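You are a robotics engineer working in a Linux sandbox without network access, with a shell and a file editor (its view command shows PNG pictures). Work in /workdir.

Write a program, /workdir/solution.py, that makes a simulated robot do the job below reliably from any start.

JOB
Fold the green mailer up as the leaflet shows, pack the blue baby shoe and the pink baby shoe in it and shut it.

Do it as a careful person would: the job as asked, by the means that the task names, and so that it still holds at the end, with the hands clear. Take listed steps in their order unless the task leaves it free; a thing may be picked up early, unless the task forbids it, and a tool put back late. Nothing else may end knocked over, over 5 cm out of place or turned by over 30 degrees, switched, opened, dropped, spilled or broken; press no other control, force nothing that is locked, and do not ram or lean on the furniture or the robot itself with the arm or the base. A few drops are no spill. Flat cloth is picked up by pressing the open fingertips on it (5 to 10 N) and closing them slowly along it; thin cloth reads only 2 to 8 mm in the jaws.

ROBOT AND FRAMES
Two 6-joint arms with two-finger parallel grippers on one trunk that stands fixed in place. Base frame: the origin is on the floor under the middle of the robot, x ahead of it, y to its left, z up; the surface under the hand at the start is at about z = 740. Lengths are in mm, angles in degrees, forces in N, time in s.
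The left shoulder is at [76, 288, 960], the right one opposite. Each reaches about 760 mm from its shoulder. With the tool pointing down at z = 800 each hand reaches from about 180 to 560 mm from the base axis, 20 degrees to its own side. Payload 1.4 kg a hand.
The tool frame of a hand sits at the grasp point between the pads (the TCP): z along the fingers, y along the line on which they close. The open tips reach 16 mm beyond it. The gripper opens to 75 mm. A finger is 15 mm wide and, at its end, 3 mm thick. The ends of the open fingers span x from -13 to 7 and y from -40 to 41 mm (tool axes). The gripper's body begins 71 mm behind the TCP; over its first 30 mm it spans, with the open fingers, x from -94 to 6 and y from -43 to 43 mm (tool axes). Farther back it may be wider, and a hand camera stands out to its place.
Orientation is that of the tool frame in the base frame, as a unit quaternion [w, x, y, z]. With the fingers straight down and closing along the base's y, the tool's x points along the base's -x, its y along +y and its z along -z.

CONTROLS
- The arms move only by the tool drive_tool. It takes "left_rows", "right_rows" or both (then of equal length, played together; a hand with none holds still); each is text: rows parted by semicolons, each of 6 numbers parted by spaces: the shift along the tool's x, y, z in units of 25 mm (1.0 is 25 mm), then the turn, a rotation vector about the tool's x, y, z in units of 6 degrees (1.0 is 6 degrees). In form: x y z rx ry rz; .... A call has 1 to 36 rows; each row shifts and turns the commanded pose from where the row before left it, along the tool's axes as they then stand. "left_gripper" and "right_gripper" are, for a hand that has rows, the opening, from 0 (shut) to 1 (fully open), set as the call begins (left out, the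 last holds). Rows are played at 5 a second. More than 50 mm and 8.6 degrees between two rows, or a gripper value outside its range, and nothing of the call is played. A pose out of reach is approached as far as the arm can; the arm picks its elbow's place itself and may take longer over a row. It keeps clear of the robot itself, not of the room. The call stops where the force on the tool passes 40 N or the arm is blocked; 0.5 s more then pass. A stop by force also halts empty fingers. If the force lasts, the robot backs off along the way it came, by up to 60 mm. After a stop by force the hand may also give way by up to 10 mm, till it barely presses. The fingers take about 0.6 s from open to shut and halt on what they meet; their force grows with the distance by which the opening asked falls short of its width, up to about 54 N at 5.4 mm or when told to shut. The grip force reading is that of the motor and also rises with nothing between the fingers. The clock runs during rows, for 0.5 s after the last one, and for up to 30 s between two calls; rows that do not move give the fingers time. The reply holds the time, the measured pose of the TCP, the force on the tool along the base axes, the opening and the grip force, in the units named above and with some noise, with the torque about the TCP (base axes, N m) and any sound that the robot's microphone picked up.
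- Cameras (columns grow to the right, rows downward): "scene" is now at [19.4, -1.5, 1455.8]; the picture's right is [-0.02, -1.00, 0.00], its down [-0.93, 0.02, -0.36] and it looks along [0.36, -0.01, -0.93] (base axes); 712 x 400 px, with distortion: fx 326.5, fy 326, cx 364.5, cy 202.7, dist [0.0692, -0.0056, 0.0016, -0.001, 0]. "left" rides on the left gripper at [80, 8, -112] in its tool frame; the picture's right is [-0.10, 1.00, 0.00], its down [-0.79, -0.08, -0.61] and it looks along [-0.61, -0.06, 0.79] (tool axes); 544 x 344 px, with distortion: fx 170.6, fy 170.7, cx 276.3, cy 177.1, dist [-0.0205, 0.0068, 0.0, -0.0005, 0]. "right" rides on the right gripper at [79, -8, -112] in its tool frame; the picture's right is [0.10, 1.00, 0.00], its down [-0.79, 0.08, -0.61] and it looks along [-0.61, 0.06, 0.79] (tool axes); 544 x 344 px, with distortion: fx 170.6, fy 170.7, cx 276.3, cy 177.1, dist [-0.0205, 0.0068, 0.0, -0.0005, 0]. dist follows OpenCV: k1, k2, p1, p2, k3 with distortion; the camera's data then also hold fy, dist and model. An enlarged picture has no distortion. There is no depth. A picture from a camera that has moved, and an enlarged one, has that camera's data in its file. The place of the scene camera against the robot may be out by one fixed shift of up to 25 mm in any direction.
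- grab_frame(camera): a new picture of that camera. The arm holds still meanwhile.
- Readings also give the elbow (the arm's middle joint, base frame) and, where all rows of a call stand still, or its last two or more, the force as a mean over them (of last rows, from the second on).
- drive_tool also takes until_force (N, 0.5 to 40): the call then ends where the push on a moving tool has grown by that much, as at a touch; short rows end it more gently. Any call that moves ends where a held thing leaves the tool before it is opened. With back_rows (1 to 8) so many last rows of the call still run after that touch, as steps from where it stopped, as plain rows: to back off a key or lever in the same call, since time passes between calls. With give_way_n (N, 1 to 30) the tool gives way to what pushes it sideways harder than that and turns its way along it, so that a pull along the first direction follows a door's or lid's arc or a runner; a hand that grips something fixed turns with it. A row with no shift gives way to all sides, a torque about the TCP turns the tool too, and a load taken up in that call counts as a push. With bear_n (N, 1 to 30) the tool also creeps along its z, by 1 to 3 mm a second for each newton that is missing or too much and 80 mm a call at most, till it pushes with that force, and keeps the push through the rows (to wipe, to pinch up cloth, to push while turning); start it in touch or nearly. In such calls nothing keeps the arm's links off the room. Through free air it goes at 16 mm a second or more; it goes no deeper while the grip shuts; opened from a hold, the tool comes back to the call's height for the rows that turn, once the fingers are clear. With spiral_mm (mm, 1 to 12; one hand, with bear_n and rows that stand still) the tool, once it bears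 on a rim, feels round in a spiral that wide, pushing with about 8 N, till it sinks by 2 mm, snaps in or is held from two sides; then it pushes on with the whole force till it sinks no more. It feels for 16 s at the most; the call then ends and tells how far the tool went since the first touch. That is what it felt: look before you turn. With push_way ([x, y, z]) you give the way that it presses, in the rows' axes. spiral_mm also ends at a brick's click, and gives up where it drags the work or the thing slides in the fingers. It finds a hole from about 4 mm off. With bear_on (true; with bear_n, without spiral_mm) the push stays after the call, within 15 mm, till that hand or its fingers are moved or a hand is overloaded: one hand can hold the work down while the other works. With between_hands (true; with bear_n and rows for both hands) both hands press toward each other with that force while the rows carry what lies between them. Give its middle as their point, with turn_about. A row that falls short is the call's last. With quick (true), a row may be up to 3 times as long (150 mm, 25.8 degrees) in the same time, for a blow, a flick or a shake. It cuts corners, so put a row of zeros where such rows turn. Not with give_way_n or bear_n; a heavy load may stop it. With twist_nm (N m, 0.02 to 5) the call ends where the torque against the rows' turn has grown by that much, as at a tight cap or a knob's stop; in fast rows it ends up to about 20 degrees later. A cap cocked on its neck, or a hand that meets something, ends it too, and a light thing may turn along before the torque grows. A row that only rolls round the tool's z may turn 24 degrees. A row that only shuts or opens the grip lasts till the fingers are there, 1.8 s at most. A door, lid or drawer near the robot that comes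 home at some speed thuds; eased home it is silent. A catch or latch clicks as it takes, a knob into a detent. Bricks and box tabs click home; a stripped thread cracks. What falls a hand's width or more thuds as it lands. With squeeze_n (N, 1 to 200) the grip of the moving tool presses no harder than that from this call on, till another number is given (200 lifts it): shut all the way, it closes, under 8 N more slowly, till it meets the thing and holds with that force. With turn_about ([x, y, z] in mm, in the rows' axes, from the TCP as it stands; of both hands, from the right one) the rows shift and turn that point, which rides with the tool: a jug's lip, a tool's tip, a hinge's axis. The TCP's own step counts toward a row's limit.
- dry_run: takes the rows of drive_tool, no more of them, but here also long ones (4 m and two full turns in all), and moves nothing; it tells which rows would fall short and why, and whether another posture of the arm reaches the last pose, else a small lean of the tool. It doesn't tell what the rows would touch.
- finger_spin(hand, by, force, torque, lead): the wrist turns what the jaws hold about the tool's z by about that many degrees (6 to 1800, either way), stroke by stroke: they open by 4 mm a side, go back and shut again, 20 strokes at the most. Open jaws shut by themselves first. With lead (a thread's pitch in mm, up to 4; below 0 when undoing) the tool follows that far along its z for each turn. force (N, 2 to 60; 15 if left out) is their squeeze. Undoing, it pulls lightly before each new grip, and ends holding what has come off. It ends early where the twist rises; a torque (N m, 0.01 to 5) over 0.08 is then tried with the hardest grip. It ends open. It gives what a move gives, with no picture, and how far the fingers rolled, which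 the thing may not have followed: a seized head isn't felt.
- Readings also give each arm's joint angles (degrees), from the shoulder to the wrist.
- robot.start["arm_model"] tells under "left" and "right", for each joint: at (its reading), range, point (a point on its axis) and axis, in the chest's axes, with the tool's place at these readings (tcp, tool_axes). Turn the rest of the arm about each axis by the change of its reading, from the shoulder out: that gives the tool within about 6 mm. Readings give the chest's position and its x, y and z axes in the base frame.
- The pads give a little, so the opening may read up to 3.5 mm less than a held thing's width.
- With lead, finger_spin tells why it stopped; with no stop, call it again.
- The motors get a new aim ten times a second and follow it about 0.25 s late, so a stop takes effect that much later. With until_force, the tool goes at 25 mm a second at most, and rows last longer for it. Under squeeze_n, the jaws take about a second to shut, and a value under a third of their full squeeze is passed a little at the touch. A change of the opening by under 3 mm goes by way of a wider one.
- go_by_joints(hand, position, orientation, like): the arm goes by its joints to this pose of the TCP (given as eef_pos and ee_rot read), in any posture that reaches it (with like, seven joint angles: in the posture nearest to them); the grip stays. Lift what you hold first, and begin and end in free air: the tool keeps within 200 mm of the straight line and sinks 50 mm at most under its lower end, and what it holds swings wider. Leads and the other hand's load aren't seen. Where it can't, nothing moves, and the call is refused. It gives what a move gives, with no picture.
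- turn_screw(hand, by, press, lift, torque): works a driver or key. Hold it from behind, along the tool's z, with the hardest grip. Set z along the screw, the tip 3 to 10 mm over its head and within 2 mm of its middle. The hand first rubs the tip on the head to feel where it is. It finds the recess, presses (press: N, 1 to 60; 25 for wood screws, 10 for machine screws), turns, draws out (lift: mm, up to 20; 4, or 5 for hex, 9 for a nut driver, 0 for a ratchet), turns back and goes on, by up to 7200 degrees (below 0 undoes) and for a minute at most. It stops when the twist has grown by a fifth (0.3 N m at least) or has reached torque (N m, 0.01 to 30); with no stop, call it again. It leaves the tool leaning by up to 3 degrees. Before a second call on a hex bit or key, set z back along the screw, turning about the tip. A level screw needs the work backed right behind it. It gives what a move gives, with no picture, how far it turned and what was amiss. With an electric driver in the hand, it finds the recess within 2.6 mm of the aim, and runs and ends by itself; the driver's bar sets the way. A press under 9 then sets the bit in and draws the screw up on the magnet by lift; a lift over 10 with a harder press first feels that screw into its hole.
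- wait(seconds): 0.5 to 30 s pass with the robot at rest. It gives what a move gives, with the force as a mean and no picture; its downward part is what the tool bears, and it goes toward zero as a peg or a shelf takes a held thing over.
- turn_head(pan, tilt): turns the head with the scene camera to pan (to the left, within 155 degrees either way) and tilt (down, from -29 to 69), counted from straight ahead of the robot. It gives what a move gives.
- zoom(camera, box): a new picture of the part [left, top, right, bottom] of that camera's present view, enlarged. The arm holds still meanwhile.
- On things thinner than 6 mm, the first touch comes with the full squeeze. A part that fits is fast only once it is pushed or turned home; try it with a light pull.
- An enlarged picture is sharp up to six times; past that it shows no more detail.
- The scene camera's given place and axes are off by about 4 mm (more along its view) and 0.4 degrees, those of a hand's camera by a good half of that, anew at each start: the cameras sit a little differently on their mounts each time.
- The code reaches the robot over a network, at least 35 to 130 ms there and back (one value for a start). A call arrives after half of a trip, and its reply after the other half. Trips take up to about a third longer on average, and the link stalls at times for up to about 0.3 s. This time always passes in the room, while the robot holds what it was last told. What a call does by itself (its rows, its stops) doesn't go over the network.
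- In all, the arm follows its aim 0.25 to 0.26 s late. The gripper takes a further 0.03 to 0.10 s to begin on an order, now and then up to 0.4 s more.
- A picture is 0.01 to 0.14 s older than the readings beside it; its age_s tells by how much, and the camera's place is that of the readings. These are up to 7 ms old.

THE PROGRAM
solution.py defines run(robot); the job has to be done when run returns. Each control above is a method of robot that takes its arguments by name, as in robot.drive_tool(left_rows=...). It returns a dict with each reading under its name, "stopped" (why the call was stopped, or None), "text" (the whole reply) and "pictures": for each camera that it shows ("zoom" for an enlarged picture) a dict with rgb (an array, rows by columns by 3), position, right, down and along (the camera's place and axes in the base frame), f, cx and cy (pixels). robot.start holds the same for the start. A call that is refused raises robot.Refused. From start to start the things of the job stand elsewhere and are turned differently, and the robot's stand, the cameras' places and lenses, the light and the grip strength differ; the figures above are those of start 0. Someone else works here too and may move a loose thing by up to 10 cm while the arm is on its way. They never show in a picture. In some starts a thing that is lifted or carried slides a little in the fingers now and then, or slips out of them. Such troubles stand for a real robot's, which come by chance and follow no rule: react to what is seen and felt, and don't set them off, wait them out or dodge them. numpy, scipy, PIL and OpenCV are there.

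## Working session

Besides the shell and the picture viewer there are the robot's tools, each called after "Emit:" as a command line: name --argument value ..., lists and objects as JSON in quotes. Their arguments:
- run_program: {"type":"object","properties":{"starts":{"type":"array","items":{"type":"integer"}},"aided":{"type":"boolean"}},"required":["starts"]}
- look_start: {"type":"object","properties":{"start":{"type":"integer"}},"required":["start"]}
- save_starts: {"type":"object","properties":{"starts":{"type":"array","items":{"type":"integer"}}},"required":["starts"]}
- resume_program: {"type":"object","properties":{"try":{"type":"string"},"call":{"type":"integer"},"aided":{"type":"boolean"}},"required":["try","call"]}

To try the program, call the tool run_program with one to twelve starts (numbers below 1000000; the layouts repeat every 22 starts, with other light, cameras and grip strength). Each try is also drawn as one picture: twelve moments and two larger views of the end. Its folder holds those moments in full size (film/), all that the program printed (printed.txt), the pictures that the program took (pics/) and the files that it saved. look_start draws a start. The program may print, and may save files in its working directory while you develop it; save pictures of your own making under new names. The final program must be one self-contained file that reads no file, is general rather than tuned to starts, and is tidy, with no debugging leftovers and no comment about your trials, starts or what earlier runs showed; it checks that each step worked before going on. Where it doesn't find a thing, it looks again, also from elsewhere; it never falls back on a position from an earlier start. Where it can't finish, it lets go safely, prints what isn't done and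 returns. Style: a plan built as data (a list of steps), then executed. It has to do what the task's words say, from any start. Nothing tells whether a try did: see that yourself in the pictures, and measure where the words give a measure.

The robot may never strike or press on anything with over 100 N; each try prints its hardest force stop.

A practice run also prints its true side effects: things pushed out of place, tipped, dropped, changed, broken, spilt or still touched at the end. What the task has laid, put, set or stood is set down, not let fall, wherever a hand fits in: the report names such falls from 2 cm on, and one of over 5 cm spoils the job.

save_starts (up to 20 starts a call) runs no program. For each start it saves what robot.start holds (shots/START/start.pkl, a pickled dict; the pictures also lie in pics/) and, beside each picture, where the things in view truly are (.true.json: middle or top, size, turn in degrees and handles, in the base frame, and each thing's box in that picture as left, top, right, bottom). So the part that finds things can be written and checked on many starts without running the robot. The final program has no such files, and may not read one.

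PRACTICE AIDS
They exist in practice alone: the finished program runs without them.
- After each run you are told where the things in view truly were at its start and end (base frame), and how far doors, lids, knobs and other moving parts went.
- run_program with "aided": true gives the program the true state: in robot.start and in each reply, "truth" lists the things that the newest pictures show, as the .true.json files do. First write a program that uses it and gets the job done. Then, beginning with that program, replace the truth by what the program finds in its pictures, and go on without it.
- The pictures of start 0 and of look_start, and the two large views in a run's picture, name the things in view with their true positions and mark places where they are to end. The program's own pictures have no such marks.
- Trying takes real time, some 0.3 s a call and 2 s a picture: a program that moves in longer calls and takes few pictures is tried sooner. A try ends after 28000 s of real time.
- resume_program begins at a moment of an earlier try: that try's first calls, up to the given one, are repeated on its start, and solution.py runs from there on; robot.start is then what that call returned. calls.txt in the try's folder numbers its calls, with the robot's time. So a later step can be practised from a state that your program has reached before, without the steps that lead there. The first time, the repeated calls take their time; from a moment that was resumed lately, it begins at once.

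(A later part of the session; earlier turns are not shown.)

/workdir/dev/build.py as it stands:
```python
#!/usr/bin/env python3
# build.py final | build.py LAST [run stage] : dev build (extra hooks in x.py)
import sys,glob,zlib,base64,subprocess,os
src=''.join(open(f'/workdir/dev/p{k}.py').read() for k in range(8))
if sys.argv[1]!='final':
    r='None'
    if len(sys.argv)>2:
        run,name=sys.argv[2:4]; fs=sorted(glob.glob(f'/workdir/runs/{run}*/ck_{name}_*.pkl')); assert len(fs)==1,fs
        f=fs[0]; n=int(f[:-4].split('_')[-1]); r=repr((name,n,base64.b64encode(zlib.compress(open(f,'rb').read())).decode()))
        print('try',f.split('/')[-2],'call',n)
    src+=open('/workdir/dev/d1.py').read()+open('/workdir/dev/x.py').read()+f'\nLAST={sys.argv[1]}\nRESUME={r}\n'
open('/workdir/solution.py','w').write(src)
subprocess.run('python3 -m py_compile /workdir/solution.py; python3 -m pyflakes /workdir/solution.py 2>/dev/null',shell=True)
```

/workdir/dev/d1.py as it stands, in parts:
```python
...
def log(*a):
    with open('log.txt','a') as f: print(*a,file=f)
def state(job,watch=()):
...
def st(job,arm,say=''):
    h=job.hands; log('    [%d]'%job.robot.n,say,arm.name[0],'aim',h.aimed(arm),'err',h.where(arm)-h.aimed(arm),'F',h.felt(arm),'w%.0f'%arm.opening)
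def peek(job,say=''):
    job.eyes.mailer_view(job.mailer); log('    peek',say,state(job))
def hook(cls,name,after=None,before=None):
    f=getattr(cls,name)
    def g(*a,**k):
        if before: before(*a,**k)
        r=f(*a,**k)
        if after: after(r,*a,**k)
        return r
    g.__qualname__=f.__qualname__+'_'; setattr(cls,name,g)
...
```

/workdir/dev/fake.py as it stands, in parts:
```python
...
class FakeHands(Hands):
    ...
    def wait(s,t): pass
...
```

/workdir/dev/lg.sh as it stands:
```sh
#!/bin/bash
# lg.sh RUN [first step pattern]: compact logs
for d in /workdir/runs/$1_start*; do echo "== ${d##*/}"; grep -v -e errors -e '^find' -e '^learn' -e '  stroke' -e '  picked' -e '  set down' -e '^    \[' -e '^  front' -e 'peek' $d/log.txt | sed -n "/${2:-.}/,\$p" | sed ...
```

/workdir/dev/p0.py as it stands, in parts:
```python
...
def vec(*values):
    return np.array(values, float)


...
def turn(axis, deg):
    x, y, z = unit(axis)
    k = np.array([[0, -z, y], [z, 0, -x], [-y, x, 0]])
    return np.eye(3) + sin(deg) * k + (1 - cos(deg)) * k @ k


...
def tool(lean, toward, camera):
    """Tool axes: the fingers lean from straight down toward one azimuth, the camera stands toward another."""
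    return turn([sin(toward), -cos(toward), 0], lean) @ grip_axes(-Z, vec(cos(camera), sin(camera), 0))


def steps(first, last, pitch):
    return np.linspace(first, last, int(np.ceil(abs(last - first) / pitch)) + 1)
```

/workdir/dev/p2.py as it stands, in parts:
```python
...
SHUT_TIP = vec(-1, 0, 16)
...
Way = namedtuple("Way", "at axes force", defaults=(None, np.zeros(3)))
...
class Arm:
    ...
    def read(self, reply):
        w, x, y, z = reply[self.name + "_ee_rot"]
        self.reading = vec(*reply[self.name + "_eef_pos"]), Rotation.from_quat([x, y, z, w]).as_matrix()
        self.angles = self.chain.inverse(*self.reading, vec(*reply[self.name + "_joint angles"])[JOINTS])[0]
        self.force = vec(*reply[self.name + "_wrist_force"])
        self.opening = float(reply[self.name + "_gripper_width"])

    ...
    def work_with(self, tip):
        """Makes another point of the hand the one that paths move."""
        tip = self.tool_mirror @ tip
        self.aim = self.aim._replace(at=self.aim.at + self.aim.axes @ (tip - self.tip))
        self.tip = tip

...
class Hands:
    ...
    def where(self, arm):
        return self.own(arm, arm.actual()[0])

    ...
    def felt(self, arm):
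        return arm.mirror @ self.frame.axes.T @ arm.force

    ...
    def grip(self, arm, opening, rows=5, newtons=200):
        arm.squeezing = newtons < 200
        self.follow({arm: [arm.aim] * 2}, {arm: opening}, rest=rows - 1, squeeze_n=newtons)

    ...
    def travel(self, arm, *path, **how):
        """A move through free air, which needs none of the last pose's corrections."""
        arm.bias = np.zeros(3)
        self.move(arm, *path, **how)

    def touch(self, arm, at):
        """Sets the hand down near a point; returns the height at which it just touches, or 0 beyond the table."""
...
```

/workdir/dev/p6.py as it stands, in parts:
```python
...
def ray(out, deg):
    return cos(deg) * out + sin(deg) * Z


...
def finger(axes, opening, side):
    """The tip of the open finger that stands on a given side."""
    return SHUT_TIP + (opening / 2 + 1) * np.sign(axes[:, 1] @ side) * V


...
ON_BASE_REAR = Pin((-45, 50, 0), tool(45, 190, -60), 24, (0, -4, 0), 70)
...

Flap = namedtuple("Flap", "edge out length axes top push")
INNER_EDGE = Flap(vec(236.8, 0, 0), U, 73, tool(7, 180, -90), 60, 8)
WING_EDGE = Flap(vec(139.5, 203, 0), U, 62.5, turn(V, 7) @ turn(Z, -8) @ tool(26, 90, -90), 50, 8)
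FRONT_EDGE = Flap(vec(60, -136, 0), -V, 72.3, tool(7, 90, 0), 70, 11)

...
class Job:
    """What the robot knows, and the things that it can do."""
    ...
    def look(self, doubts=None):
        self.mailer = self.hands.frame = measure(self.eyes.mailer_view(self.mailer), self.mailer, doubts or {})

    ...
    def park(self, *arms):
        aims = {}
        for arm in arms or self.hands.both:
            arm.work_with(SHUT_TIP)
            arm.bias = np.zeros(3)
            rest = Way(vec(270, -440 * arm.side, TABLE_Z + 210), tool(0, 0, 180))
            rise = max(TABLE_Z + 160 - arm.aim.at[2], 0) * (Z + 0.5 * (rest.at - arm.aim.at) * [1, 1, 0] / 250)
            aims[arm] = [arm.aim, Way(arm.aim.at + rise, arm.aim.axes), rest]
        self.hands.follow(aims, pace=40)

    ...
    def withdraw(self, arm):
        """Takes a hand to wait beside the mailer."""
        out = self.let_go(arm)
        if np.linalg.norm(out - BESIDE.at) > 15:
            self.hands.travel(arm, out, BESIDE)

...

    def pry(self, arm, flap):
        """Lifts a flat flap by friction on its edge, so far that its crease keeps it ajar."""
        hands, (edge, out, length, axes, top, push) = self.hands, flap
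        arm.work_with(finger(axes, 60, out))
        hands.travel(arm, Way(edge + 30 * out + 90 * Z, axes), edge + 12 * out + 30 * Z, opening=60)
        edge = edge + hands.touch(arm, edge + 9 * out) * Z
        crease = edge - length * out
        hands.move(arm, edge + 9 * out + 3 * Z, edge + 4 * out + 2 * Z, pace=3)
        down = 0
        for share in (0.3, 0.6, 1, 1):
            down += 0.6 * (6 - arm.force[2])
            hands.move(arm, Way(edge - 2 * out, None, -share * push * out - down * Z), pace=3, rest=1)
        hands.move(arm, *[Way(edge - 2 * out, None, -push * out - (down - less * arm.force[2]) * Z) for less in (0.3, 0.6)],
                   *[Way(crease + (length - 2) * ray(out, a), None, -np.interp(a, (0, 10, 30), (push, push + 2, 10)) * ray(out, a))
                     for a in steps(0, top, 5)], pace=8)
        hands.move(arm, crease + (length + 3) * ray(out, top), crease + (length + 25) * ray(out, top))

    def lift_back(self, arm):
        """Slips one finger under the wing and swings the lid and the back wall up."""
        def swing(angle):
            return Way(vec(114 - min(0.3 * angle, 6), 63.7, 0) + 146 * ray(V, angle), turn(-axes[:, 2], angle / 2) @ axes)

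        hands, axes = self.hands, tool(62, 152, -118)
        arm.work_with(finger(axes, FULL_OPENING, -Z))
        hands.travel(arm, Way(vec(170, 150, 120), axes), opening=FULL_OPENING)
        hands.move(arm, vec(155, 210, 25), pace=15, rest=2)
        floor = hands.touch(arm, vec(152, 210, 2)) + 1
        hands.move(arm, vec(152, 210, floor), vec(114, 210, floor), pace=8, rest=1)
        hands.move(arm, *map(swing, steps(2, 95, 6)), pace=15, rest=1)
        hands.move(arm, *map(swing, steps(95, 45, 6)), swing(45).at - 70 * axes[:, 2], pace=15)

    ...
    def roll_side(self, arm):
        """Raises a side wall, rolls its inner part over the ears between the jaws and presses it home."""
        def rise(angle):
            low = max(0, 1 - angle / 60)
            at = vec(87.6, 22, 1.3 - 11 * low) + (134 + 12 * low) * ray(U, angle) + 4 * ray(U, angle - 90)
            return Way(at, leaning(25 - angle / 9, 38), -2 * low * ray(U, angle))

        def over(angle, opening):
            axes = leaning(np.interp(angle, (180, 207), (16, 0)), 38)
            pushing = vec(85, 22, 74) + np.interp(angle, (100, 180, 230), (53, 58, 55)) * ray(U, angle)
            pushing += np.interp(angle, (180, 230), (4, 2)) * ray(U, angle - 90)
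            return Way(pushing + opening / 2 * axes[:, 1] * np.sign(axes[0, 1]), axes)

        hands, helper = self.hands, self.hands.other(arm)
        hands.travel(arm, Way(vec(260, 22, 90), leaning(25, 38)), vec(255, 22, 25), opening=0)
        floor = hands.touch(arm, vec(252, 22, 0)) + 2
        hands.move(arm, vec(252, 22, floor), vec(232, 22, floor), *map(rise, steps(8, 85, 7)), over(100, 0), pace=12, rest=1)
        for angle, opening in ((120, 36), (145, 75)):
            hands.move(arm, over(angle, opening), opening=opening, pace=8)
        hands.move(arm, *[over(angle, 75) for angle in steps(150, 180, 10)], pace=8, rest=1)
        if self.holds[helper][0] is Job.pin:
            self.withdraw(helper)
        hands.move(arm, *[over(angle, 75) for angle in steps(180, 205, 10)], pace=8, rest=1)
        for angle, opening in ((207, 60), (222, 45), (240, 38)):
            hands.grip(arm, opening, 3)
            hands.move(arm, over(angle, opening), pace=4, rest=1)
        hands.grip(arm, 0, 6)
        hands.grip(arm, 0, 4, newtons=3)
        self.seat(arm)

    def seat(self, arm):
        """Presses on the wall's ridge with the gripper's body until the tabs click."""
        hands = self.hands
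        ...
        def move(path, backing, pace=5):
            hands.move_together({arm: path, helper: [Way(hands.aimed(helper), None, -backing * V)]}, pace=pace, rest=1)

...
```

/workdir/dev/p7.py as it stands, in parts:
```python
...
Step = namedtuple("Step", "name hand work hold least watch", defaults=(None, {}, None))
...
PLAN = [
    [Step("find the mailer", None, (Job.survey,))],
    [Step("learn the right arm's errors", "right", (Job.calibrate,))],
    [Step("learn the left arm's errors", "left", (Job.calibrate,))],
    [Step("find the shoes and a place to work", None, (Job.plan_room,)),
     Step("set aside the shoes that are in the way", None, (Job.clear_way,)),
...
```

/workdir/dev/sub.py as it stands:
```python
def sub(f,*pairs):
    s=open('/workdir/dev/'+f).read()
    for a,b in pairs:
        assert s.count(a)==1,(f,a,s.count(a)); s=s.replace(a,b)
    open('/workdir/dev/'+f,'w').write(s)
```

```bash
cd /workdir/dev; ./lg.sh 072 'front flap' 190; cd ../runs; for s in 3 9 14; do echo == $s; grep "pry" 072_start$s/trace.txt | awk -F'|' '{print $1 "|" $2}' | grep -E "\[ ?60\. " | cut -c1-100 | grep -v "30\.\] e" | grep -v " 8\.4\]" | grep -v " 2.4\] e" | tail -9; done
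```

```text
== 072_start14
 FAILED pry front flap :: it measures front 5 degrees [] [193 341s] 379,7,-89 d(-5,5,0) fro=5/4
pry front flap [222 393s] 379,7,-89 d(-5,5,-0) fro=31/31
lift back wall [239 429s] 379,8,-89 d(-5,5,-0) bac=30/30
fold back wall up [255 479s] 379,9,-89 d(-5,5,0) bac=87/86 RBear=-11/-10 LBear=-11/-10 Lwin=19/19
fold front wall up [262 519s] 381,9,-89 d(-5,5,-0) fro=87/89 RFear=-9/-15 LFear=-12/-15
turn left front ear inward [267 540s] 381,9,-89 d(-5,5,1) LFear=59/55
turn left back ear inward [272 561s] 380,9,-89 d(-6,5,1) bac=82/81 LBear=53/-10
fold left ears in [280 595s] 380,9,-90 d(-5,5,0) fro=80/79 bac=65/64 LFear=72/72 LBear=85/-10
stand back wall upright [285 614s] 380,9,-90 d(-5,5,0) bac=87/86
turn right front ear inward [298 646s] 380,9,-89 d(-5,5,1) fro=85/86 RFear=59/52 LBear=85/83
turn right back ear inward [303 668s] 380,9,-89 d(-5,5,1) bac=82/82 RBear=53/-10
fold right ears in [311 704s] 380,9,-89 d(-5,5,-0) fro=82/83 bac=71/70 RFear=91/52 RBear=81/-10
stand back wall upright [323 734s] 380,9,-90 d(-5,5,-1) bac=87/86 RFear=91/88 RBear=81/82
stand front wall upright [328 756s] 380,9,-90 d(-5,5,0) fro=90/89
fold right wall over ears [365 825s] 384,13,-88 d(-4,6,0) fro=92/89 RBear=90/90 Rout=89/90 Rtop=90/79 Rinn=90/100
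fold left wall over ears u [399 892s] 386,9,-89 d(-5,5,-1) fro=87/85 LFear=90/90 LBear=90/83 Lout=90/0 Ltop=90/79 Linn=90/100
 FAILED pack blue shoe :: blue shoe does not show in box [] [426 941s] 396,128,-77 d(148,502,13) tilt45 bac=85/84 Rinn=90/103 Lout=90/90
 FAILED pack blue shoe :: right hand cannot reach [441. 40. 773.] ['pack:1426', 'travel:468', 'move:384', 'move_together:392', 'follow:407'] [448 969s] 396,248,-65 d(137,634,27) tilt72 Rtop=
== 072_start17
pry front flap [223 391s] 405,20,269 d(4,9,-0) fro=30/30
lift back wall [242 429s] 405,21,269 d(3,9,-0) bac=30/30 Lwin=25/13
fold back wall up [258 480s] 405,21,269 d(4,9,-0) bac=85/85 RBear=-8/-9 LBear=-10/0 Lwin=20/18
fold front wall up [265 518s] 407,22,268 d(4,10,0) fro=87/88 RFear=-8/-13 LFear=-11/-13
turn left front ear inward [270 540s] 407,22,268 d(4,10,0) fro=84/85 LFear=53/54
turn left back ear inward [275 562s] 407,22,268 d(4,10,0) bac=80/80 LBear=53/0
fold left ears in [283 597s] 407,22,268 d(4,10,0) fro=84/82 bac=64/64 LFear=69/71 LBear=81/0 Lwin=25/18
stand back wall upright [288 618s] 407,22,268 d(4,9,0) bac=85/86 Lwin=21/19
turn right front ear inward [301 649s] 407,22,268 d(4,9,0) fro=90/89 RFear=56/54 LBear=81/82
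turn right back ear inward [306 671s] 407,22,268 d(5,9,0) bac=83/82 RBear=50/-9
fold right ears in [314 706s] 406,22,268 d(4,10,0) fro=82/80 bac=68/69 RFear=88/88 RBear=78/-9 Lwin=25/19
stand back wall upright [327 738s] 406,22,268 d(4,10,0) bac=87/86 RBear=78/74 Lwin=20/19
stand front wall upright [332 760s] 407,22,268 d(5,9,0) fro=87/89
 FAILED fold right wall over ears until it clicks :: right inner wall does not click home ['roll_side:1323'] [368 827s] 407,22,268 d(5,9,0)
 FAILED stand front wall upright :: (right hand out of reach: row 9 (row 9: arm would meet robot's body; short by 28.0 mm a ['take_hold:1047', 'withdraw:1043', 'travel:468', 'move:384', 'mov
== 072_start3
 FAILED pry front flap :: it measures front 1 degrees [] [218 382s] 398,16,-90 d(2,3,-0)
 FAILED pry front flap :: it measures front 3 degrees [] [249 436s] 398,17,-91 d(1,3,-1) fro=3/3
== 072_start9
 FAILED pry front flap :: it measures front 1 degrees [] [176 303s] 360,76,-91 d(-18,-10,0)
 FAILED pry front flap :: it measures front 1 degrees [] [205 355s] 360,77,-91 d(-18,-10,-0)
== 3
239 418.8 pry>touch | l [60.  -145.    -1.6] e[-0.4  1.2  0.4] F[-0.  -1.4  0.5] w60 q[53  33 117  2
240 420.1 pry>touch | l [60.  -145.    -5.6] e[-0.4  1.   1.6] F[-0.  -1.2  8.3] w60 q[52  33 117  2
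241 421.5 pry | l [60.  -140.    -1.2] e[-0.7  1.  -1.4] F[0.3 -1.6  0.8] w60 q[52  33 117  27  94 -
242 422.9 pry | l [60.  -134.    -3.2] e[0.8 -0.9 -0.8] F[1.5 -5.9  4.3] w61 q[51  34 116  28  93 -3
243 424.0 pry | l [60.  -134.    -3.2] e[0.6  0.1 -0.5] F[0.8 -8.   4.2] w61 q[51  34 115  28  93 -3
244 425.2 pry | l [60.  -134.    -3.2] e[0.5  1.5 -0.2] F[-0.3 -10.1   0.3] w62 q[51  34 115  28  93
245 426.4 pry | l [60.  -134.    -3.2] e[0.8  1.3 -0.6] F[-0.7 -10.6   5.6] w62 q[51  34 115  28  93
246 430.6 pry | l [60.  -87.7  62.9] e[-1.2 11.7 -6. ] F[2.  -1.7  1. ] w60 q[45  31 103  41  95 -45
247 432.1 pry | l [60.  -97.   88.2] e[-1.   7.1 -4.7] F[0.   0.4 -1.8] w60 q[46  27 102  47  94 -44
== 9
195 336.9 pry>touch | l [60.  -145.    -1.6] e[0.2  0.6 -0.2] F[-0.1 -1.8  3. ] w60 q[48  19 140  13
196 338.3 pry>touch | l [60.  -145.    -5.6] e[0.6 -0.1  3. ] F[-0.9 -1.9 20. ] w60 q[48  20 140  13
197 339.8 pry | l [60.  -140.     1.8] e[-0.6  1.3 -1. ] F[0.4 -0.2  0. ] w60 q[47  19 139  14  93 -
198 341.2 pry | l [60.  -134.    -0.2] e[2.  -0.2 -0.8] F[1.  -5.   1.9] w60 q[47  20 138  14  94 -4
199 342.4 pry | l [60.  -134.    -0.2] e[1.8  0.6 -0.4] F[-2.  -4.2 -0.3] w60 q[46  20 138  14  94 -
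200 343.5 pry | l [60.  -134.    -0.2] e[1.9  2.  -0.2] F[-0.7 -8.3  0. ] w61 q[46  20 138  14  94 -
201 344.7 pry | l [60.  -134.    -0.2] e[2.1  1.8 -0.4] F[-1.3 -7.7  2.8] w60 q[46  21 138  15  94 -
202 349.4 pry | l [60.  -87.7  65.9] e[-1.8  9.9 -3.6] F[1.2 -1.2  0.8] w60 q[40  14 125  30  94 -49
203 350.9 pry | l [60.  -97.   91.2] e[-1.5  6.2 -3.9] F[-0.6  0.8 -1.2] w60 q[41  10 124  37  94 -4
== 14
212 376.2 pry>touch | l [60.  -145.    -1.6] e[-0.5  0.2  0.1] F[0.1 -0.6  2. ] w60 q[54  35 114  32
213 377.6 pry>touch | l [60.  -145.    -5.6] e[-0.1 -0.1  2.8] F[0.7 -1.2 10.3] w60 q[54  35 114  32
214 379.2 pry | l [60.  -140.     0.2] e[-0.2 -0.1 -1.7] F[1.  -1.8  0.3] w60 q[54  35 113  32  94 -
215 380.6 pry | l [60.  -134.    -1.8] e[0.   0.7 -0.9] F[-0.5 -4.3  3.8] w60 q[53  36 112  33  95 -
216 381.7 pry | l [60.  -134.    -1.8] e[-0.7  1.9 -0.9] F[1.  -9.1  2.8] w61 q[53  36 112  33  94 -
217 382.9 pry | l [60.  -134.    -1.8] e[-0.9  3.  -0.9] F[-4.3 -8.4  4.3] w61 q[53  36 112  33  94 
218 383.9 pry | l [60.  -134.    -1.8] e[-0.8  2.9 -1.1] F[-4.8 -8.5  5.2] w61 q[53  36 112  33  94 
219 388.2 pry | l [60.  -87.7  64.3] e[0.5 -2.2 -6.6] F[0.6 -3.5  1.3] w61 q[47  33 100  48  94 -44]
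220 389.8 pry | l [60.  -97.   89.7] e[-3.   3.1 -4. ] F[-0.2 -0.2 -0.2] w60 q[48  29  99  52  94 -4
```

View /workdir/runs/072_start14/film.png

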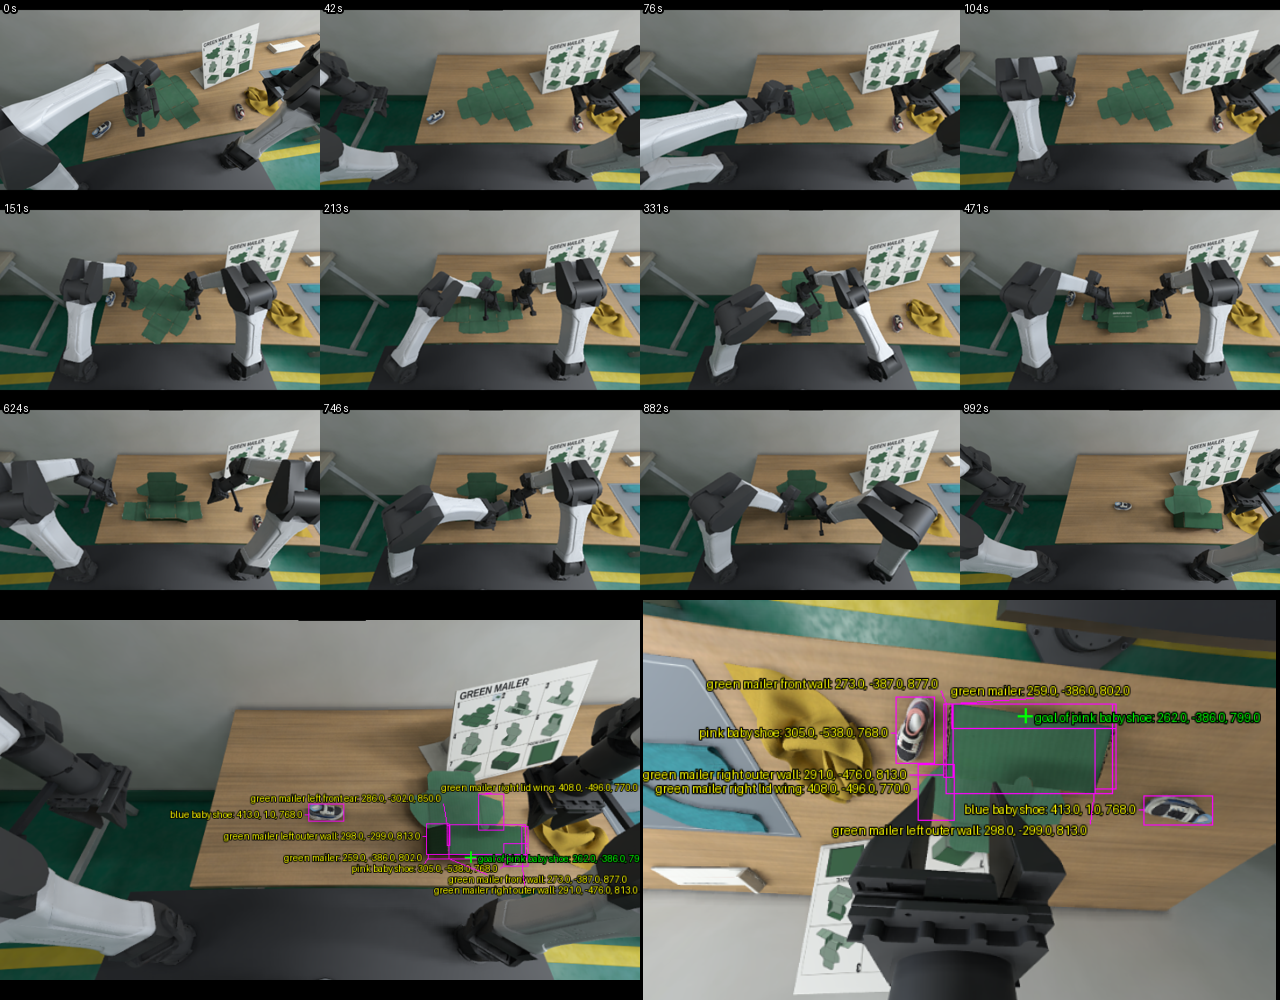

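```bash
cd /workdir/dev; cat > x.py <<'EOF'
ATTEMPTS=1
def trial(job,arm,lean,tilt,fz,push,u=60):
    hands=job.hands; out=-V; length=72.3; edge=vec(u,-136,0); axes=turn(V,tilt)@tool(lean,90,0)
    arm.work_with(finger(axes,60,out))
    hands.travel(arm, Way(edge + 14 * out + 30 * Z, axes), opening=60)
    edge = edge + hands.touch(arm, edge + 9 * out) * Z
    crease = edge - length * out
    hands.move(arm, edge + 9 * out + 3 * Z, edge + 4 * out + 2 * Z, pace=3)
    down=0
    for share,want in ((0.3,4),(0.5,fz),(0.75,fz),(1,fz),(1,fz),(1,fz)):
        down += 0.8 * (want - arm.force[2])
        hands.move(arm, Way(edge - 2 * out, None, -share * push * out - down * Z), pace=3, rest=1)
    f0=hands.felt(arm); p0=hands.where(arm); fzz=arm.force[2]
    hands.move(arm, *[Way(edge - 2 * out, None, -push * out - (down - less * fzz) * Z) for less in (0.5,)],
               *[Way(crease + (length - 2) * ray(out, a), None, -push* ray(out, a)) for a in (0,5,10)], pace=8)
    f1=hands.felt(arm); p1=hands.where(arm)
    hands.wait(1.5); f2=hands.felt(arm); p2=hands.where(arm)
    log((lean,tilt,fz,push),'edge z %.1f down %.0f'%(edge[2],down),'at',p0[1:],f0[1:],'| up',p1[1:],f1[1:],'| later',p2[1:],f2[1:], 'HELD' if p2[1]<-122 else 'slip')
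    hands.move(arm, vec(u,-150,22))
def prepare(job):
    def exp(job,arm):
        for k,v in enumerate([(7,0,6,11),(7,0,15,11),(2,0,15,11),(14,0,15,11),(7,20,7,11),(7,20,15,11),(14,20,15,11),(2,20,15,11),(7,0,22,13),(22,0,15,11),(7,0,15,7),(7,-12,15,11)]):
            if k==0: job.hands.travel(arm,Way(vec(60,-160,90),tool(7,90,0)),opening=60)
            try: trial(job,arm,*v)
            except Failed as e: log(v,e); job.hands.travel(arm,vec(60,-150,40))
            if k%4==3:
                job.withdraw(arm); job.look({'front':(0,20)}); log(state(job)); job.hands.travel(arm,Way(vec(60,-160,90),tool(7,90,0)),opening=60)
    PLAN[7]=[Step('exp','left',(exp,),(Job.pin,ON_BASE_REAR),{}, {'front':(0,20)})]
EOF
./build.py 8 072_start9 7; cd ../runs; grep -E "roll_side|seat" 072_start17/trace.txt | awk -F'|' '{print $1 "|" $3 $4}' | sed -E 's/ q\[[^]]*\]//' | cut -c1-130;  grep -E "roll_side|seat" 072_start14/trace.txt | head -26| awk -F'|' '{print $1 "|" $3 $4}' | sed -E 's/ q\[[^]]*\]//' | cut -c1-130
```

```text
try 072_start9 call 153
339 779.6 roll_side | r [255.  22.  25.] e[0.3 -8.2 -3.1] F[-0.1  0.8  1.4] w0  
340 780.8 roll_side>touch | r [252.   22.   12.6] e[0.6 -2.4 -1.2] F[0.1 0.  1.7] w0  
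342 783.2 roll_side>touch | r [252.   22.    6.6] e[-0.  -1.4 -0.2] F[0.6 -0.7  1.9] w0  
343 784.6 roll_side>touch | r [252.   22.    2.6] e[0.6 -1.5  0.5] F[0.2 -0.4  2. ] w0  
344 786.0 roll_side>touch | r [252.   22.   -1.4] e[-0.3 -1.8  2.4] F[7.8 -9.3 18.3] w0  
345 792.7 roll_side | r [79.7  22.  126.9] e[1.9 1.3 0.6] F[2.8 -2.4  1. ] w0  
346 793.7 roll_side | r [78.6  22.  118. ] e[3.4 -0.3  1.2] F[0.1 0.2 1.9] w36  
347 794.9 roll_side | r [77.6 22.  99. ] e[0.9 0.4 1.7] F[1.1 -0.9  3.4] w75  
348 797.2 roll_side | r [63.  22.  67.7] e[3.1 0.3 1.9] F[1.4 -0.3  2.6] w75  
350 801.7 roll_side>withdraw | r [63.  22.  67.7] e[2.6 0.7 1.6] F[0.4 -0.2  2.3] w75  
351 803.3 roll_side | r [70.  22.  52.1] e[-6.1  5.1  4.8] F[1.3 -1.4  1.9] w75  
352 804.5 roll_side>grip | r [70.  22.  52.1] e[-5.5  5.6  4.8] F[-0.9  1.2  2.1] w60  
353 805.7 roll_side | r [63.4 22.  51. ] e[-3.8  4.5  3.8] F[2.9 -1.6  1.3] w60  
354 807.1 roll_side>grip | r [63.4 22.  51. ] e[-2.6  4.8  3.8] F[2.6 -1.5  2.1] w45  
355 808.7 roll_side | r [64.7 22.  38.6] e[-2.4  5.   4.5] F[-0.5 -0.3  3.2] w45  
356 810.6 roll_side>grip | r [64.7 22.  38.6] e[-1.8  5.2  4.5] F[-1.2 -0.9  2.6] w41  
357 812.7 roll_side | r [74.8 22.  27.4] e[-8.7  7.5  7.2] F[0.2 -2.5  5.7] w38  
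358 815.3 roll_side>grip | r [74.8 22.  27.4] e[0.8 7.  5.3] F[1.6 -3.   4.7] w9  
359 816.7 roll_side>grip | r [74.8 22.  27.4] e[-0.8  7.4  5.3] F[1.6 -1.6  6.2] w15  
360 818.1 roll_side>seat | r [73.9 29.4 18. ] e[1.9 4.4 4.7] F[2.7 -4.   6.9] w15  
361 819.3 roll_side>seat | r [73.9 29.4 14. ] e[2.  4.4 5.2] F[0.1 -0.3  6.4] w15  
362 820.5 roll_side>seat | r [73.9 29.4 10. ] e[2.3 4.2 6.1] F[1.7 -3.1  9.5] w15  
363 821.7 roll_side>seat | r [73.9 29.4  6. ] e[2.8 4.5 8.9] F[2.1 -5.7 21.9] w15  
364 822.6 roll_side>seat | r [73.9 29.4  4. ] e[3.4  5.  10.3] F[3.4 -7.3 25.6] w15  
365 823.6 roll_side>seat | r [73.9 29.4  2. ] e[3.6  5.1 11.7] F[4.1 -8.4 29.2] w15  
366 824.6 roll_side>seat | r [73.9 29.4  0. ] e[4.2  5.  11.7] F[3.2 -10.2  30.3] w15  
367 825.6 roll_side>seat | r [73.9 29.4 -2. ] e[4.9  4.4 12.1] F[3.1 -8.5 31.1] w15  
368 826.6 roll_side>seat | r [73.9 29.4 -4. ] e[5.   4.4 12.8] F[4.5 -12.2  36.2] w15  
335 776.1 roll_side | r [255.  22.  25.] e[1.3 -6.6 -3.6] F[0.4 0.1 1.3] w0  
336 777.3 roll_side>touch | r [252.   22.   12.6] e[1.3 -0.6 -1.3] F[0.2 -0.3  0.8] w0  
338 779.7 roll_side>touch | r [252.   22.    6.6] e[-0.  -0.4 -0.3] F[0.1 -0.8  2.5] w0  
339 781.1 roll_side>touch | r [252.   22.    2.6] e[-0.4 -1.3  1.3] F[4.4 -6.1 12.5] w0  
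340 787.8 roll_side | r [79.7  22.  126.9] e[4.   0.3 -1.5] F[2.1 -3.4  0.2] w0  
341 788.8 roll_side | r [78.6  22.  118. ] e[2.8  0.9 -0.3] F[0.8 0.2 1.7] w36  
342 790.0 roll_side | r [77.6 22.  99. ] e[0.7 2.7 1.6] F[1.3 -0.7  3.3] w75  
343 792.1 roll_side | r [63.  22.  67.7] e[2.2 2.6 0.5] F[1.1 -0.3  2.6] w75  
345 796.6 roll_side>withdraw | r [63.  22.  67.7] e[1.6 2.9 0.6] F[1.5 0.3 2.4] w75  
346 798.3 roll_side | r [70.  22.  52.1] e[-6.5  6.4  2.9] F[0.7 -1.7  0.8] w75  
347 799.7 roll_side>grip | r [70.  22.  52.1] e[-6.   6.3  3.5] F[1.3 -0.4  2.7] w60  
348 800.9 roll_side | r [63.4 22.  51. ] e[-3.4  5.6  2.4] F[2.1 0.4 1.5] w60  
349 802.3 roll_side>grip | r [63.4 22.  51. ] e[-2.4  5.1  2.5] F[0.5 0.2 2.2] w45  
350 803.9 roll_side | r [64.7 22.  38.6] e[-0.6  4.8  2.6] F[-0.2 -0.3  2.1] w45  
351 805.8 roll_side>grip | r [64.7 22.  38.6] e[-0.1  5.2  2. ] F[2.  -2.5  2.1] w38  
352 807.3 roll_side | r [74.8 22.  27.4] e[-7.   6.3  4. ] F[-1.1 -1.3  4.3] w38  
353 809.3 roll_side>grip | r [74.8 22.  27.4] e[-2.  6.  3.] F[-0.3 -0.4  2.2] w8  
354 810.7 roll_side>grip | r [74.8 22.  27.4] e[-2.1  5.9  2.8] F[-1.2  1.2  2.5] w10  
355 812.1 roll_side>seat | r [72.7 27.9 18. ] e[1.6 3.5 2.8] F[1.7 -4.   7.8] w9  
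356 813.3 roll_side>seat | r [72.7 27.9 14. ] e[1.3 4.2 3.7] F[2.2 -2.8  7.2] w9  
357 814.5 roll_side>seat | r [72.7 27.9 10. ] e[1.7 4.8 6.1] F[2.5 -5.  17.9] w9  
358 815.5 roll_side>seat | r [72.7 27.9  8. ] e[1.9 4.9 7.4] F[3.5 -8.8 22.7] w9  
359 816.4 roll_side>seat | r [72.7 27.9  6. ] e[2.1 4.8 8.5] F[3.1 -10.5  28.4] w9  
360 817.4 roll_side>seat | r [72.7 27.9  4. ] e[2.8 4.5 8. ] F[3.1 -11.3  30.1] w9  
361 818.4 roll_side>seat | r [72.7 27.9  2. ] e[3.  4.3 8.7] F[2.2 -11.5  30.6] w9  heard: click, click
362 819.8 roll_side>seat | r [72.7 27.9 16. ] e[1.  6.7 0.9] F[-1.1 -1.   1.2] w9  
```

Emit:
resume_program --try "072_start9" --call 153

```text
start 9: the program ran to its end; ended at 581 s after 223 calls; force stops 0; side effects: none; picture: runs/073_start9/film.png
truly, at the start (base frame, mm): green mailer middle [436.0, 136.0, 741.0], turned -122.0 degrees; blue baby shoe middle [297.0, 466.0, 768.0], turned -146.0 degrees; green mailer inside top [440.0, 134.0, 743.0], turned -122.0 degrees; pink baby shoe middle [372.0, -291.0, 768.0], turned 63.0 degrees; yellow duster middle [305.0, -550.0, 757.0]; green mailer front wall middle [351.0, 189.0, 741.0], turned to 0.0 degrees (shut 90.0, open 0.0); green mailer left front ear middle [412.0, 285.0, 741.0], turned to -0.0 degrees (shut 90.0, open 0.0); green mailer right front ear middle [292.0, 91.0, 741.0], turned to -0.0 degrees (shut 90.0, open 0.0); green mailer left outer wall middle [502.0, 243.0, 741.0], turned to 0.0 degrees (shut 90.0, open 0.0); green mailer left wall top middle [523.0, 277.0, 741.0], turned to 0.0 degrees (shut 90.0, open 0.0); green mailer right outer wall middle [371.0, 30.0, 741.0], turned to 0.0 degrees (shut 90.0, open 0.0); green mailer left inner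 wall middle [543.0, 310.0, 741.0], turned to 0.0 degrees (shut 90.0, open 0.0); green mailer right wall top middle [350.0, -4.0, 741.0], turned to 0.0 degrees (shut 90.0, open 0.0); green mailer back wall middle [522.0, 84.0, 741.0], turned to -0.0 degrees (shut 90.0, open 0.0); leaflet middle [636.0, -323.0, 873.0], turned -71.0 degrees; green mailer left back ear middle [581.0, 181.0, 741.0], turned to 0.0 degrees (shut 90.0, open 0.0)
truly, at the end (base frame, mm): green mailer middle [379.0, 88.0, 742.0], turned -91.0 degrees; blue baby shoe middle [297.0, 466.0, 768.0], turned -146.0 degrees; green mailer inside top [383.0, 88.0, 743.0], turned -91.0 degrees; pink baby shoe middle [379.0, -308.0, 768.0], turned -1.0 degrees; yellow duster middle [305.0, -550.0, 757.0]; green mailer left inner wall middle [382.0, 291.0, 751.0], turned to 14.5 degrees (shut 90.0, open 0.0); green mailer left wall top middle [382.0, 253.0, 742.0], turned to -0.1 degrees (shut 90.0, open 0.0); green mailer left front ear middle [282.0, 203.0, 742.0], turned to 0.0 degrees (shut 90.0, open 0.0); green mailer left outer wall middle [381.0, 213.0, 742.0], turned to 0.0 degrees (shut 90.0, open 0.0); leaflet middle [636.0, -323.0, 873.0], turned -71.0 degrees; green mailer left back ear middle [480.0, 200.0, 742.0], turned to 0.1 degrees (shut 90.0, open 0.0); green mailer right inner wall middle [376.0, -115.0, 750.0], turned to 14.5 degrees (shut 90.0, open 0.0); green mailer right wall top middle [377.0, -77.0, 742.0], turned to -0.1 degrees (shut 90.0, open 0.0); green mailer front wall middle [279.0, 89.0, 742.0], turned to -0.0 degrees (shut 90.0, open 0.0)
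truly, parts that move: green mailer front wall turns from 90 (shut) to 0 (open) degrees: 0 at the start, 0 to 10.5 on the way, -0 at the end; green mailer left front ear turns from 90 (shut) to 0 (open) degrees: -0 at the start, -0.1 to 0.1 on the way, 0 at the end; green mailer right front ear turns from 90 (shut) to 0 (open) degrees: -0 at the start, -0 to -0 on the way, 0 at the end; green mailer left outer wall turns from 90 (shut) to 0 (open) degrees: 0 at the start, 0 to 0 on the way, 0 at the end; green mailer left wall top turns from 90 (shut) to 0 (open) degrees: 0 at the start, -0.3 to 12.5 on the way, -0.1 at the end; green mailer right outer wall turns from 90 (shut) to 0 (open) degrees: 0 at the start, 0 to 0 on the way, 0 at the end; green mailer left inner wall turns from 90 (shut) to 0 (open) degrees: 0 at the start, 0 to 39.4 on the way, 14.5 at the end; green mailer right wall top turns from 90 (shut) to 0 (open) degrees: 0 at the start, -0.1 to 13.6 on the way, -0.1 at the end
Trouble in the step 'exp': a move was cut short (left hand out of reach, approached as far as the arm can: row 4 (row 4: the arm would meet the other arm; short by 6.0 mm and 0.0 degrees)).
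gave up at 7
```

```bash
cd /workdir/runs; cat 073*/log.txt | tr -s ' ' | cut -c1-200
```

```text
(7, 0, 6, 11) edge z -0.0 down 17 at [-132.6 -1.5] [-9.1 6. ] | up [-130.9 11.4] [-8. -3.] | later [-102.3 14.9] [ 0.3 -1.5] slip
(7, 0, 15, 11) edge z 0.0 down 23 at [-133.1 -2.1] [-6.2 14.8] | up [-130.6 11.7] [-8.2 -2.9] | later [-130.6 12. ] [-7.3 -3.1] HELD
(2, 0, 15, 11) edge z -0.4 down 25 at [-132.9 -1.7] [-9.2 14.2] | up [-130.4 11.3] [-7.9 -2.6] | later [-100.5 13. ] [ 0.8 -1.3] slip
(14, 0, 15, 11) edge z -0.9 down 21 at [-131.6 -1.5] [-9.5 13.9] | up [-129.6 10.6] [-8.2 -2.5] | later [-129.6 11.1] [-6.7 -3.3] HELD
[229 371s] 361,77,-90
(7, 20, 7, 11) edge z 2.4 down 18 at [-99.9 3.3] [ 0.7 -0.2] | up [-89.9 20.8] [-0.4 -0.9] | later [-92. 20.3] [-0.1 -1.9] slip
(7, 20, 15, 11) edge z 3.0 down 20 at [-123.5 2.1] [-4.8 14.2] | up [-90.5 21.3] [-1.5 -1.1] | later [-92.4 21.6] [-1. -1.7] slip
(14, 20, 15, 11) edge z 2.3 down 25 at [-125. 2.4] [-5.2 16.1] | up [-92.3 25.4] [-0.3 -1.5] | later [-93.4 25.2] [ 1. -3.1] slip
(2, 20, 15, 11) edge z 1.1 down 13 at [-128.6 2. ] [-4.8 12. ] | up [-91.9 17.5] [ 0.4 -1.5] | later [-91.9 18. ] [-0.3 -1.2] slip
[299 471s] 360,78,-90
(7, 0, 22, 13) edge z -0.4 down 23 at [-127.1 0.2] [-9.9 22.8] | up [-92.5 16.4] [-0.1 -2. ] | later [-93.2 16.7] [ 0.7 -1. ] slip
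(22, 0, 15, 11) edge z 1.7 down 23 at [-125.7 1.1] [-5.9 14.8] | up [-101.8 23.2] [-0.9 -2. ] | later [-102.5 23.3] [-0.4 -1.7] slip
(7, 0, 15, 7) edge z -1.4 down 15 at [-134.1 -2. ] [-5.3 15.9] | up [-132.2 9.6] [-4.7 -3.7] | later [-132.3 10.4] [-3.8 -4.7] HELD
(7, -12, 15, 11) edge z 0.7 down 22 at [-133. -0.2] [-7.3 14.5] | up [-131.2 11.6] [-8.6 -2.7] | later [-131. 12.3] [-8.1 -3.1] HELD
 FAILED exp :: a move was cut short (left hand out of reach, approached as far as the arm can: row 4 (row 4: the arm would meet the other arm; short by 6.0 mm and 0. ['exp:1750', 'withdraw:1043', 'tra
 [365] l aim [ 40.9 -125.5 106. ] err [0. 0. 0.] F [ 0.7 -0.2 -1.8] w60
 [365] r aim [-43.4 49.7 5. ] err [ -1.2 -13. -8.5] F [ 1.5 2. 20.3] w0
 peek [366 565s] 360,78,-90
```

```bash
cd /workdir/dev
cat > s1.py <<'EOF'
from sub import sub
s=open('p6.py').read()
a=s.index('    def pry(self'); b=s.index('    def lift_back')
s=s[:a]+'''    def pry(self, arm, flap):
        """Works a fingertip under the edge of a flat flap and lifts it so far that its crease keeps it ajar."""
        hands, (edge, out, length, axes, top) = self.hands, flap
        arm.work_with(finger(axes, 60, out))
        hands.travel(arm, Way(edge + 30 * out + 90 * Z, axes), edge + 12 * out + 30 * Z, opening=60)
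        edge = edge + hands.touch(arm, edge + 9 * out) * Z
        hands.move(arm, edge + 9 * out + 2 * Z, edge + 6 * out + Z, pace=3)
        down = 0
        for gap, push, bearing in ((5, 0, 5), (-2, 4, 5), (-2, 5, 4), (-2, 7, 14), (-2, 8, 15), (-2, 8, 15)):
            down += 0.8 * (bearing - arm.force[2])
            hands.move(arm, Way(edge + gap * out, None, -push * out - down * Z), pace=3, rest=1)
        crease = edge - length * out
        hands.move(arm, *[Way(crease + (length - 2) * ray(out, a), None, -min(8 + a / 5, 10) * ray(out, a))
                          for a in steps(0, top, 5)], pace=8)
        hands.move(arm, crease + (length + 3) * ray(out, top), crease + (length + 25) * ray(out, top))

'''+s[b:]
open('p6.py','w').write(s)
sub('p6.py',('"edge out length axes top push"','"edge out length axes top"'),('tool(7, 180, -90), 60, 8)','tool(9, 180, -90), 60)'),
('tool(26, 90, -90), 50, 8)','tool(26, 90, -90), 55)'),('tool(7, 90, 0), 70, 11)','tool(10, 90, 0), 70)'),
('''        for arm in arms or self.hands.both:
            arm.work_with(SHUT_TIP)
''','''        for arm in arms or self.hands.both:
            if arm in self.holds:
                self.withdraw(arm)
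            arm.work_with(SHUT_TIP)
'''),
('''        hands.grip(arm, 0, 6)
        hands.grip(arm, 0, 4, newtons=3)
''','''        hands.grip(arm, 0, 6)
        for newtons in (5, 9, 16):
            hands.grip(arm, 0, 4, newtons)
            if arm.opening < 10.5:
                break
'''))
EOF
python3 s1.py; echo "ATTEMPTS=1" > x.py; cat >> x.py <<'EOF'
hook(Job,'set_down',lambda r,j,a,f: (st(j,a),peek(j)))
EOF
./build.py None 072_start14 15
```

```text
try 072_start14 call 399
```

Emit:
resume_program --try "072_start14" --call 399 --aided true

```text
start 14: the program ran to its end; ended at 947 s after 40 calls; force stops 0; side effects: none; picture: runs/074_start14/film.png
truly, at the start (base frame, mm): green mailer middle [502.0, -160.0, 741.0], turned 19.0 degrees; blue baby shoe middle [343.0, 278.0, 768.0], turned -44.0 degrees; green mailer inside top [500.0, -156.0, 743.0], turned 19.0 degrees; pink baby shoe middle [305.0, -538.0, 768.0], turned -23.0 degrees; yellow duster middle [355.0, -700.0, 757.0]; green mailer left lid wing middle [337.0, -6.0, 741.0], turned to 0.0 degrees (shut 90.0, open 0.0); green mailer left back ear middle [362.0, -104.0, 741.0], turned to 0.0 degrees (shut 90.0, open 0.0); green mailer lid middle [436.0, 28.0, 741.0], turned to -0.0 degrees (shut 90.0, open 0.0); green mailer tuck flap middle [405.0, 118.0, 741.0], turned to -0.0 degrees (shut 90.0, open 0.0); green mailer back wall middle [469.0, -65.0, 741.0], turned to -0.0 degrees (shut 90.0, open 0.0); green mailer left wall top middle [346.0, -214.0, 741.0], turned to 0.0 degrees (shut 90.0, open 0.0); green mailer left inner wall middle [309.0, -227.0, 741.0], turned to 0.0 degrees (shut 90.0, open 0.0); green mailer left outer wall middle [384.0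, -201.0, 741.0], turned to 0.0 degrees (shut 90.0, open 0.0); green mailer right lid wing middle [535.0, 63.0, 741.0], turned to 0.0 degrees (shut 90.0, open 0.0); green mailer right back ear middle [577.0, -29.0, 741.0], turned to 0.0 degrees (shut 90.0, open 0.0); green mailer left front ear middle [427.0, -291.0, 741.0], turned to -0.0 degrees (shut 90.0, open 0.0)
truly, at the end (base frame, mm): green mailer middle [318.0, -195.0, 805.0], turned -62.0 degrees; blue baby shoe middle [411.0, 5.0, 768.0], turned -89.0 degrees; green mailer inside top [320.0, -195.0, 801.0], turned -62.0 degrees; pink baby shoe middle [305.0, -538.0, 768.0], turned -23.0 degrees; green mailer right outer wall middle [392.0, -257.0, 809.0], turned to 89.8 degrees (shut 90.0, open 0.0); green mailer right inner wall middle [390.0, -250.0, 809.0], turned to 103.8 degrees (shut 90.0, open 0.0); green mailer front wall middle [344.0, -182.0, 873.0], turned to 89.3 degrees (shut 90.0, open 0.0); green mailer right wall top middle [423.0, -237.0, 813.0], turned to 75.4 degrees (shut 90.0, open 0.0); green mailer right back ear middle [395.0, -251.0, 770.0], turned to 89.6 degrees (shut 90.0, open 0.0); yellow duster middle [355.0, -700.0, 757.0]; green mailer back wall middle [357.0, -175.0, 741.0], turned to 83.6 degrees (shut 90.0, open 0.0); green mailer left front ear middle [306.0, -105.0, 844.0], turned to 89.1 degrees (shut 90.0, open 0.0); green mailer right lid wing middle [493.0, -222.0, 742.0], turned to 0.1 degrees (shut 90.0, open 0.0); green mailer left outer wall middle [291.0, -83.0, 808.0], turned to 49.3 degrees (shut 90.0, open 0.0); green mailer left back ear middle [315.0, -97.0, 770.0], turned to 83.0 degrees (shut 90.0, open 0.0); leaflet middle [655.0, -570.0, 873.0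], turned -75.0 degrees
truly, parts that move: green mailer left lid wing turns from 90 (shut) to 0 (open) degrees: 0 at the start, 0 to 149.2 on the way, 79.2 at the end; green mailer left back ear turns from 90 (shut) to 0 (open) degrees: 0 at the start, -22.1 to 140.4 on the way, 83 at the end; green mailer lid turns from 90 (shut) to 0 (open) degrees: -0 at the start, -8.3 to 10 on the way, -0 at the end; green mailer tuck flap turns from 90 (shut) to 0 (open) degrees: -0 at the start, -0.1 to 0.2 on the way, 0.1 at the end; green mailer back wall turns from 90 (shut) to 0 (open) degrees: -0 at the start, -0.1 to 145.8 on the way, 83.6 at the end; green mailer left wall top turns from 90 (shut) to 0 (open) degrees: 0 at the start, -0.3 to 81.1 on the way, 47.6 at the end; green mailer left inner wall turns from 90 (shut) to 0 (open) degrees: 0 at the start, -0.1 to 102.6 on the way, 66.9 at the end; green mailer left outer wall turns from 90 (shut) to 0 (open) degrees: 0 at the start, -0.1 to 90.5 on the way, 49.3 at the end
Trouble in the step 'pack the blue shoe': the blue shoe does not show in the box.
gave up at 15
```

```bash
cd /workdir/runs; cat 074*/log.txt | tr -s ' ' | cut -c1-230
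```

```text
 picked [465.2 337.9 740. ] 0 [471.0, 338.0, 768.0]
 [414] l aim [327. 87.3 33. ] err [ 0.9 2.7 -5.7] F [ 0.2 1.1 -2.7] w35
 set down [391.3 8.9 849.2]
 [425] l aim [ 0. 4.9 109.2] err [ 4.6 -4.1 -6.4] F [-0.1 0.5 -0.7] w44
 peek [426 934s] 386,9,-89 d(68,204,-27) tilt84 fro=87/89 bac=85/84 Rtop=90/75 Rinn=90/104 Lwin=19/79 Lout=90/49 Ltop=90/48 Linn=90/67
 FAILED pack the blue shoe :: the blue shoe does not show in the box [] [429 936s] 314,-91,-101 d(-4,104,-39) tilt84
 [429] l aim [305. 0.7 130. ] err [ 4.3 -8.4 -2.7] F [0.5 3.4 0.2] w44
 [429] r aim [350.9 21.3 210. ] err [1. 0.5 2.4] F [0.2 0.9 1.1] w31
 peek [430 936s] 314,-91,-101 d(-4,104,-39) tilt84
```

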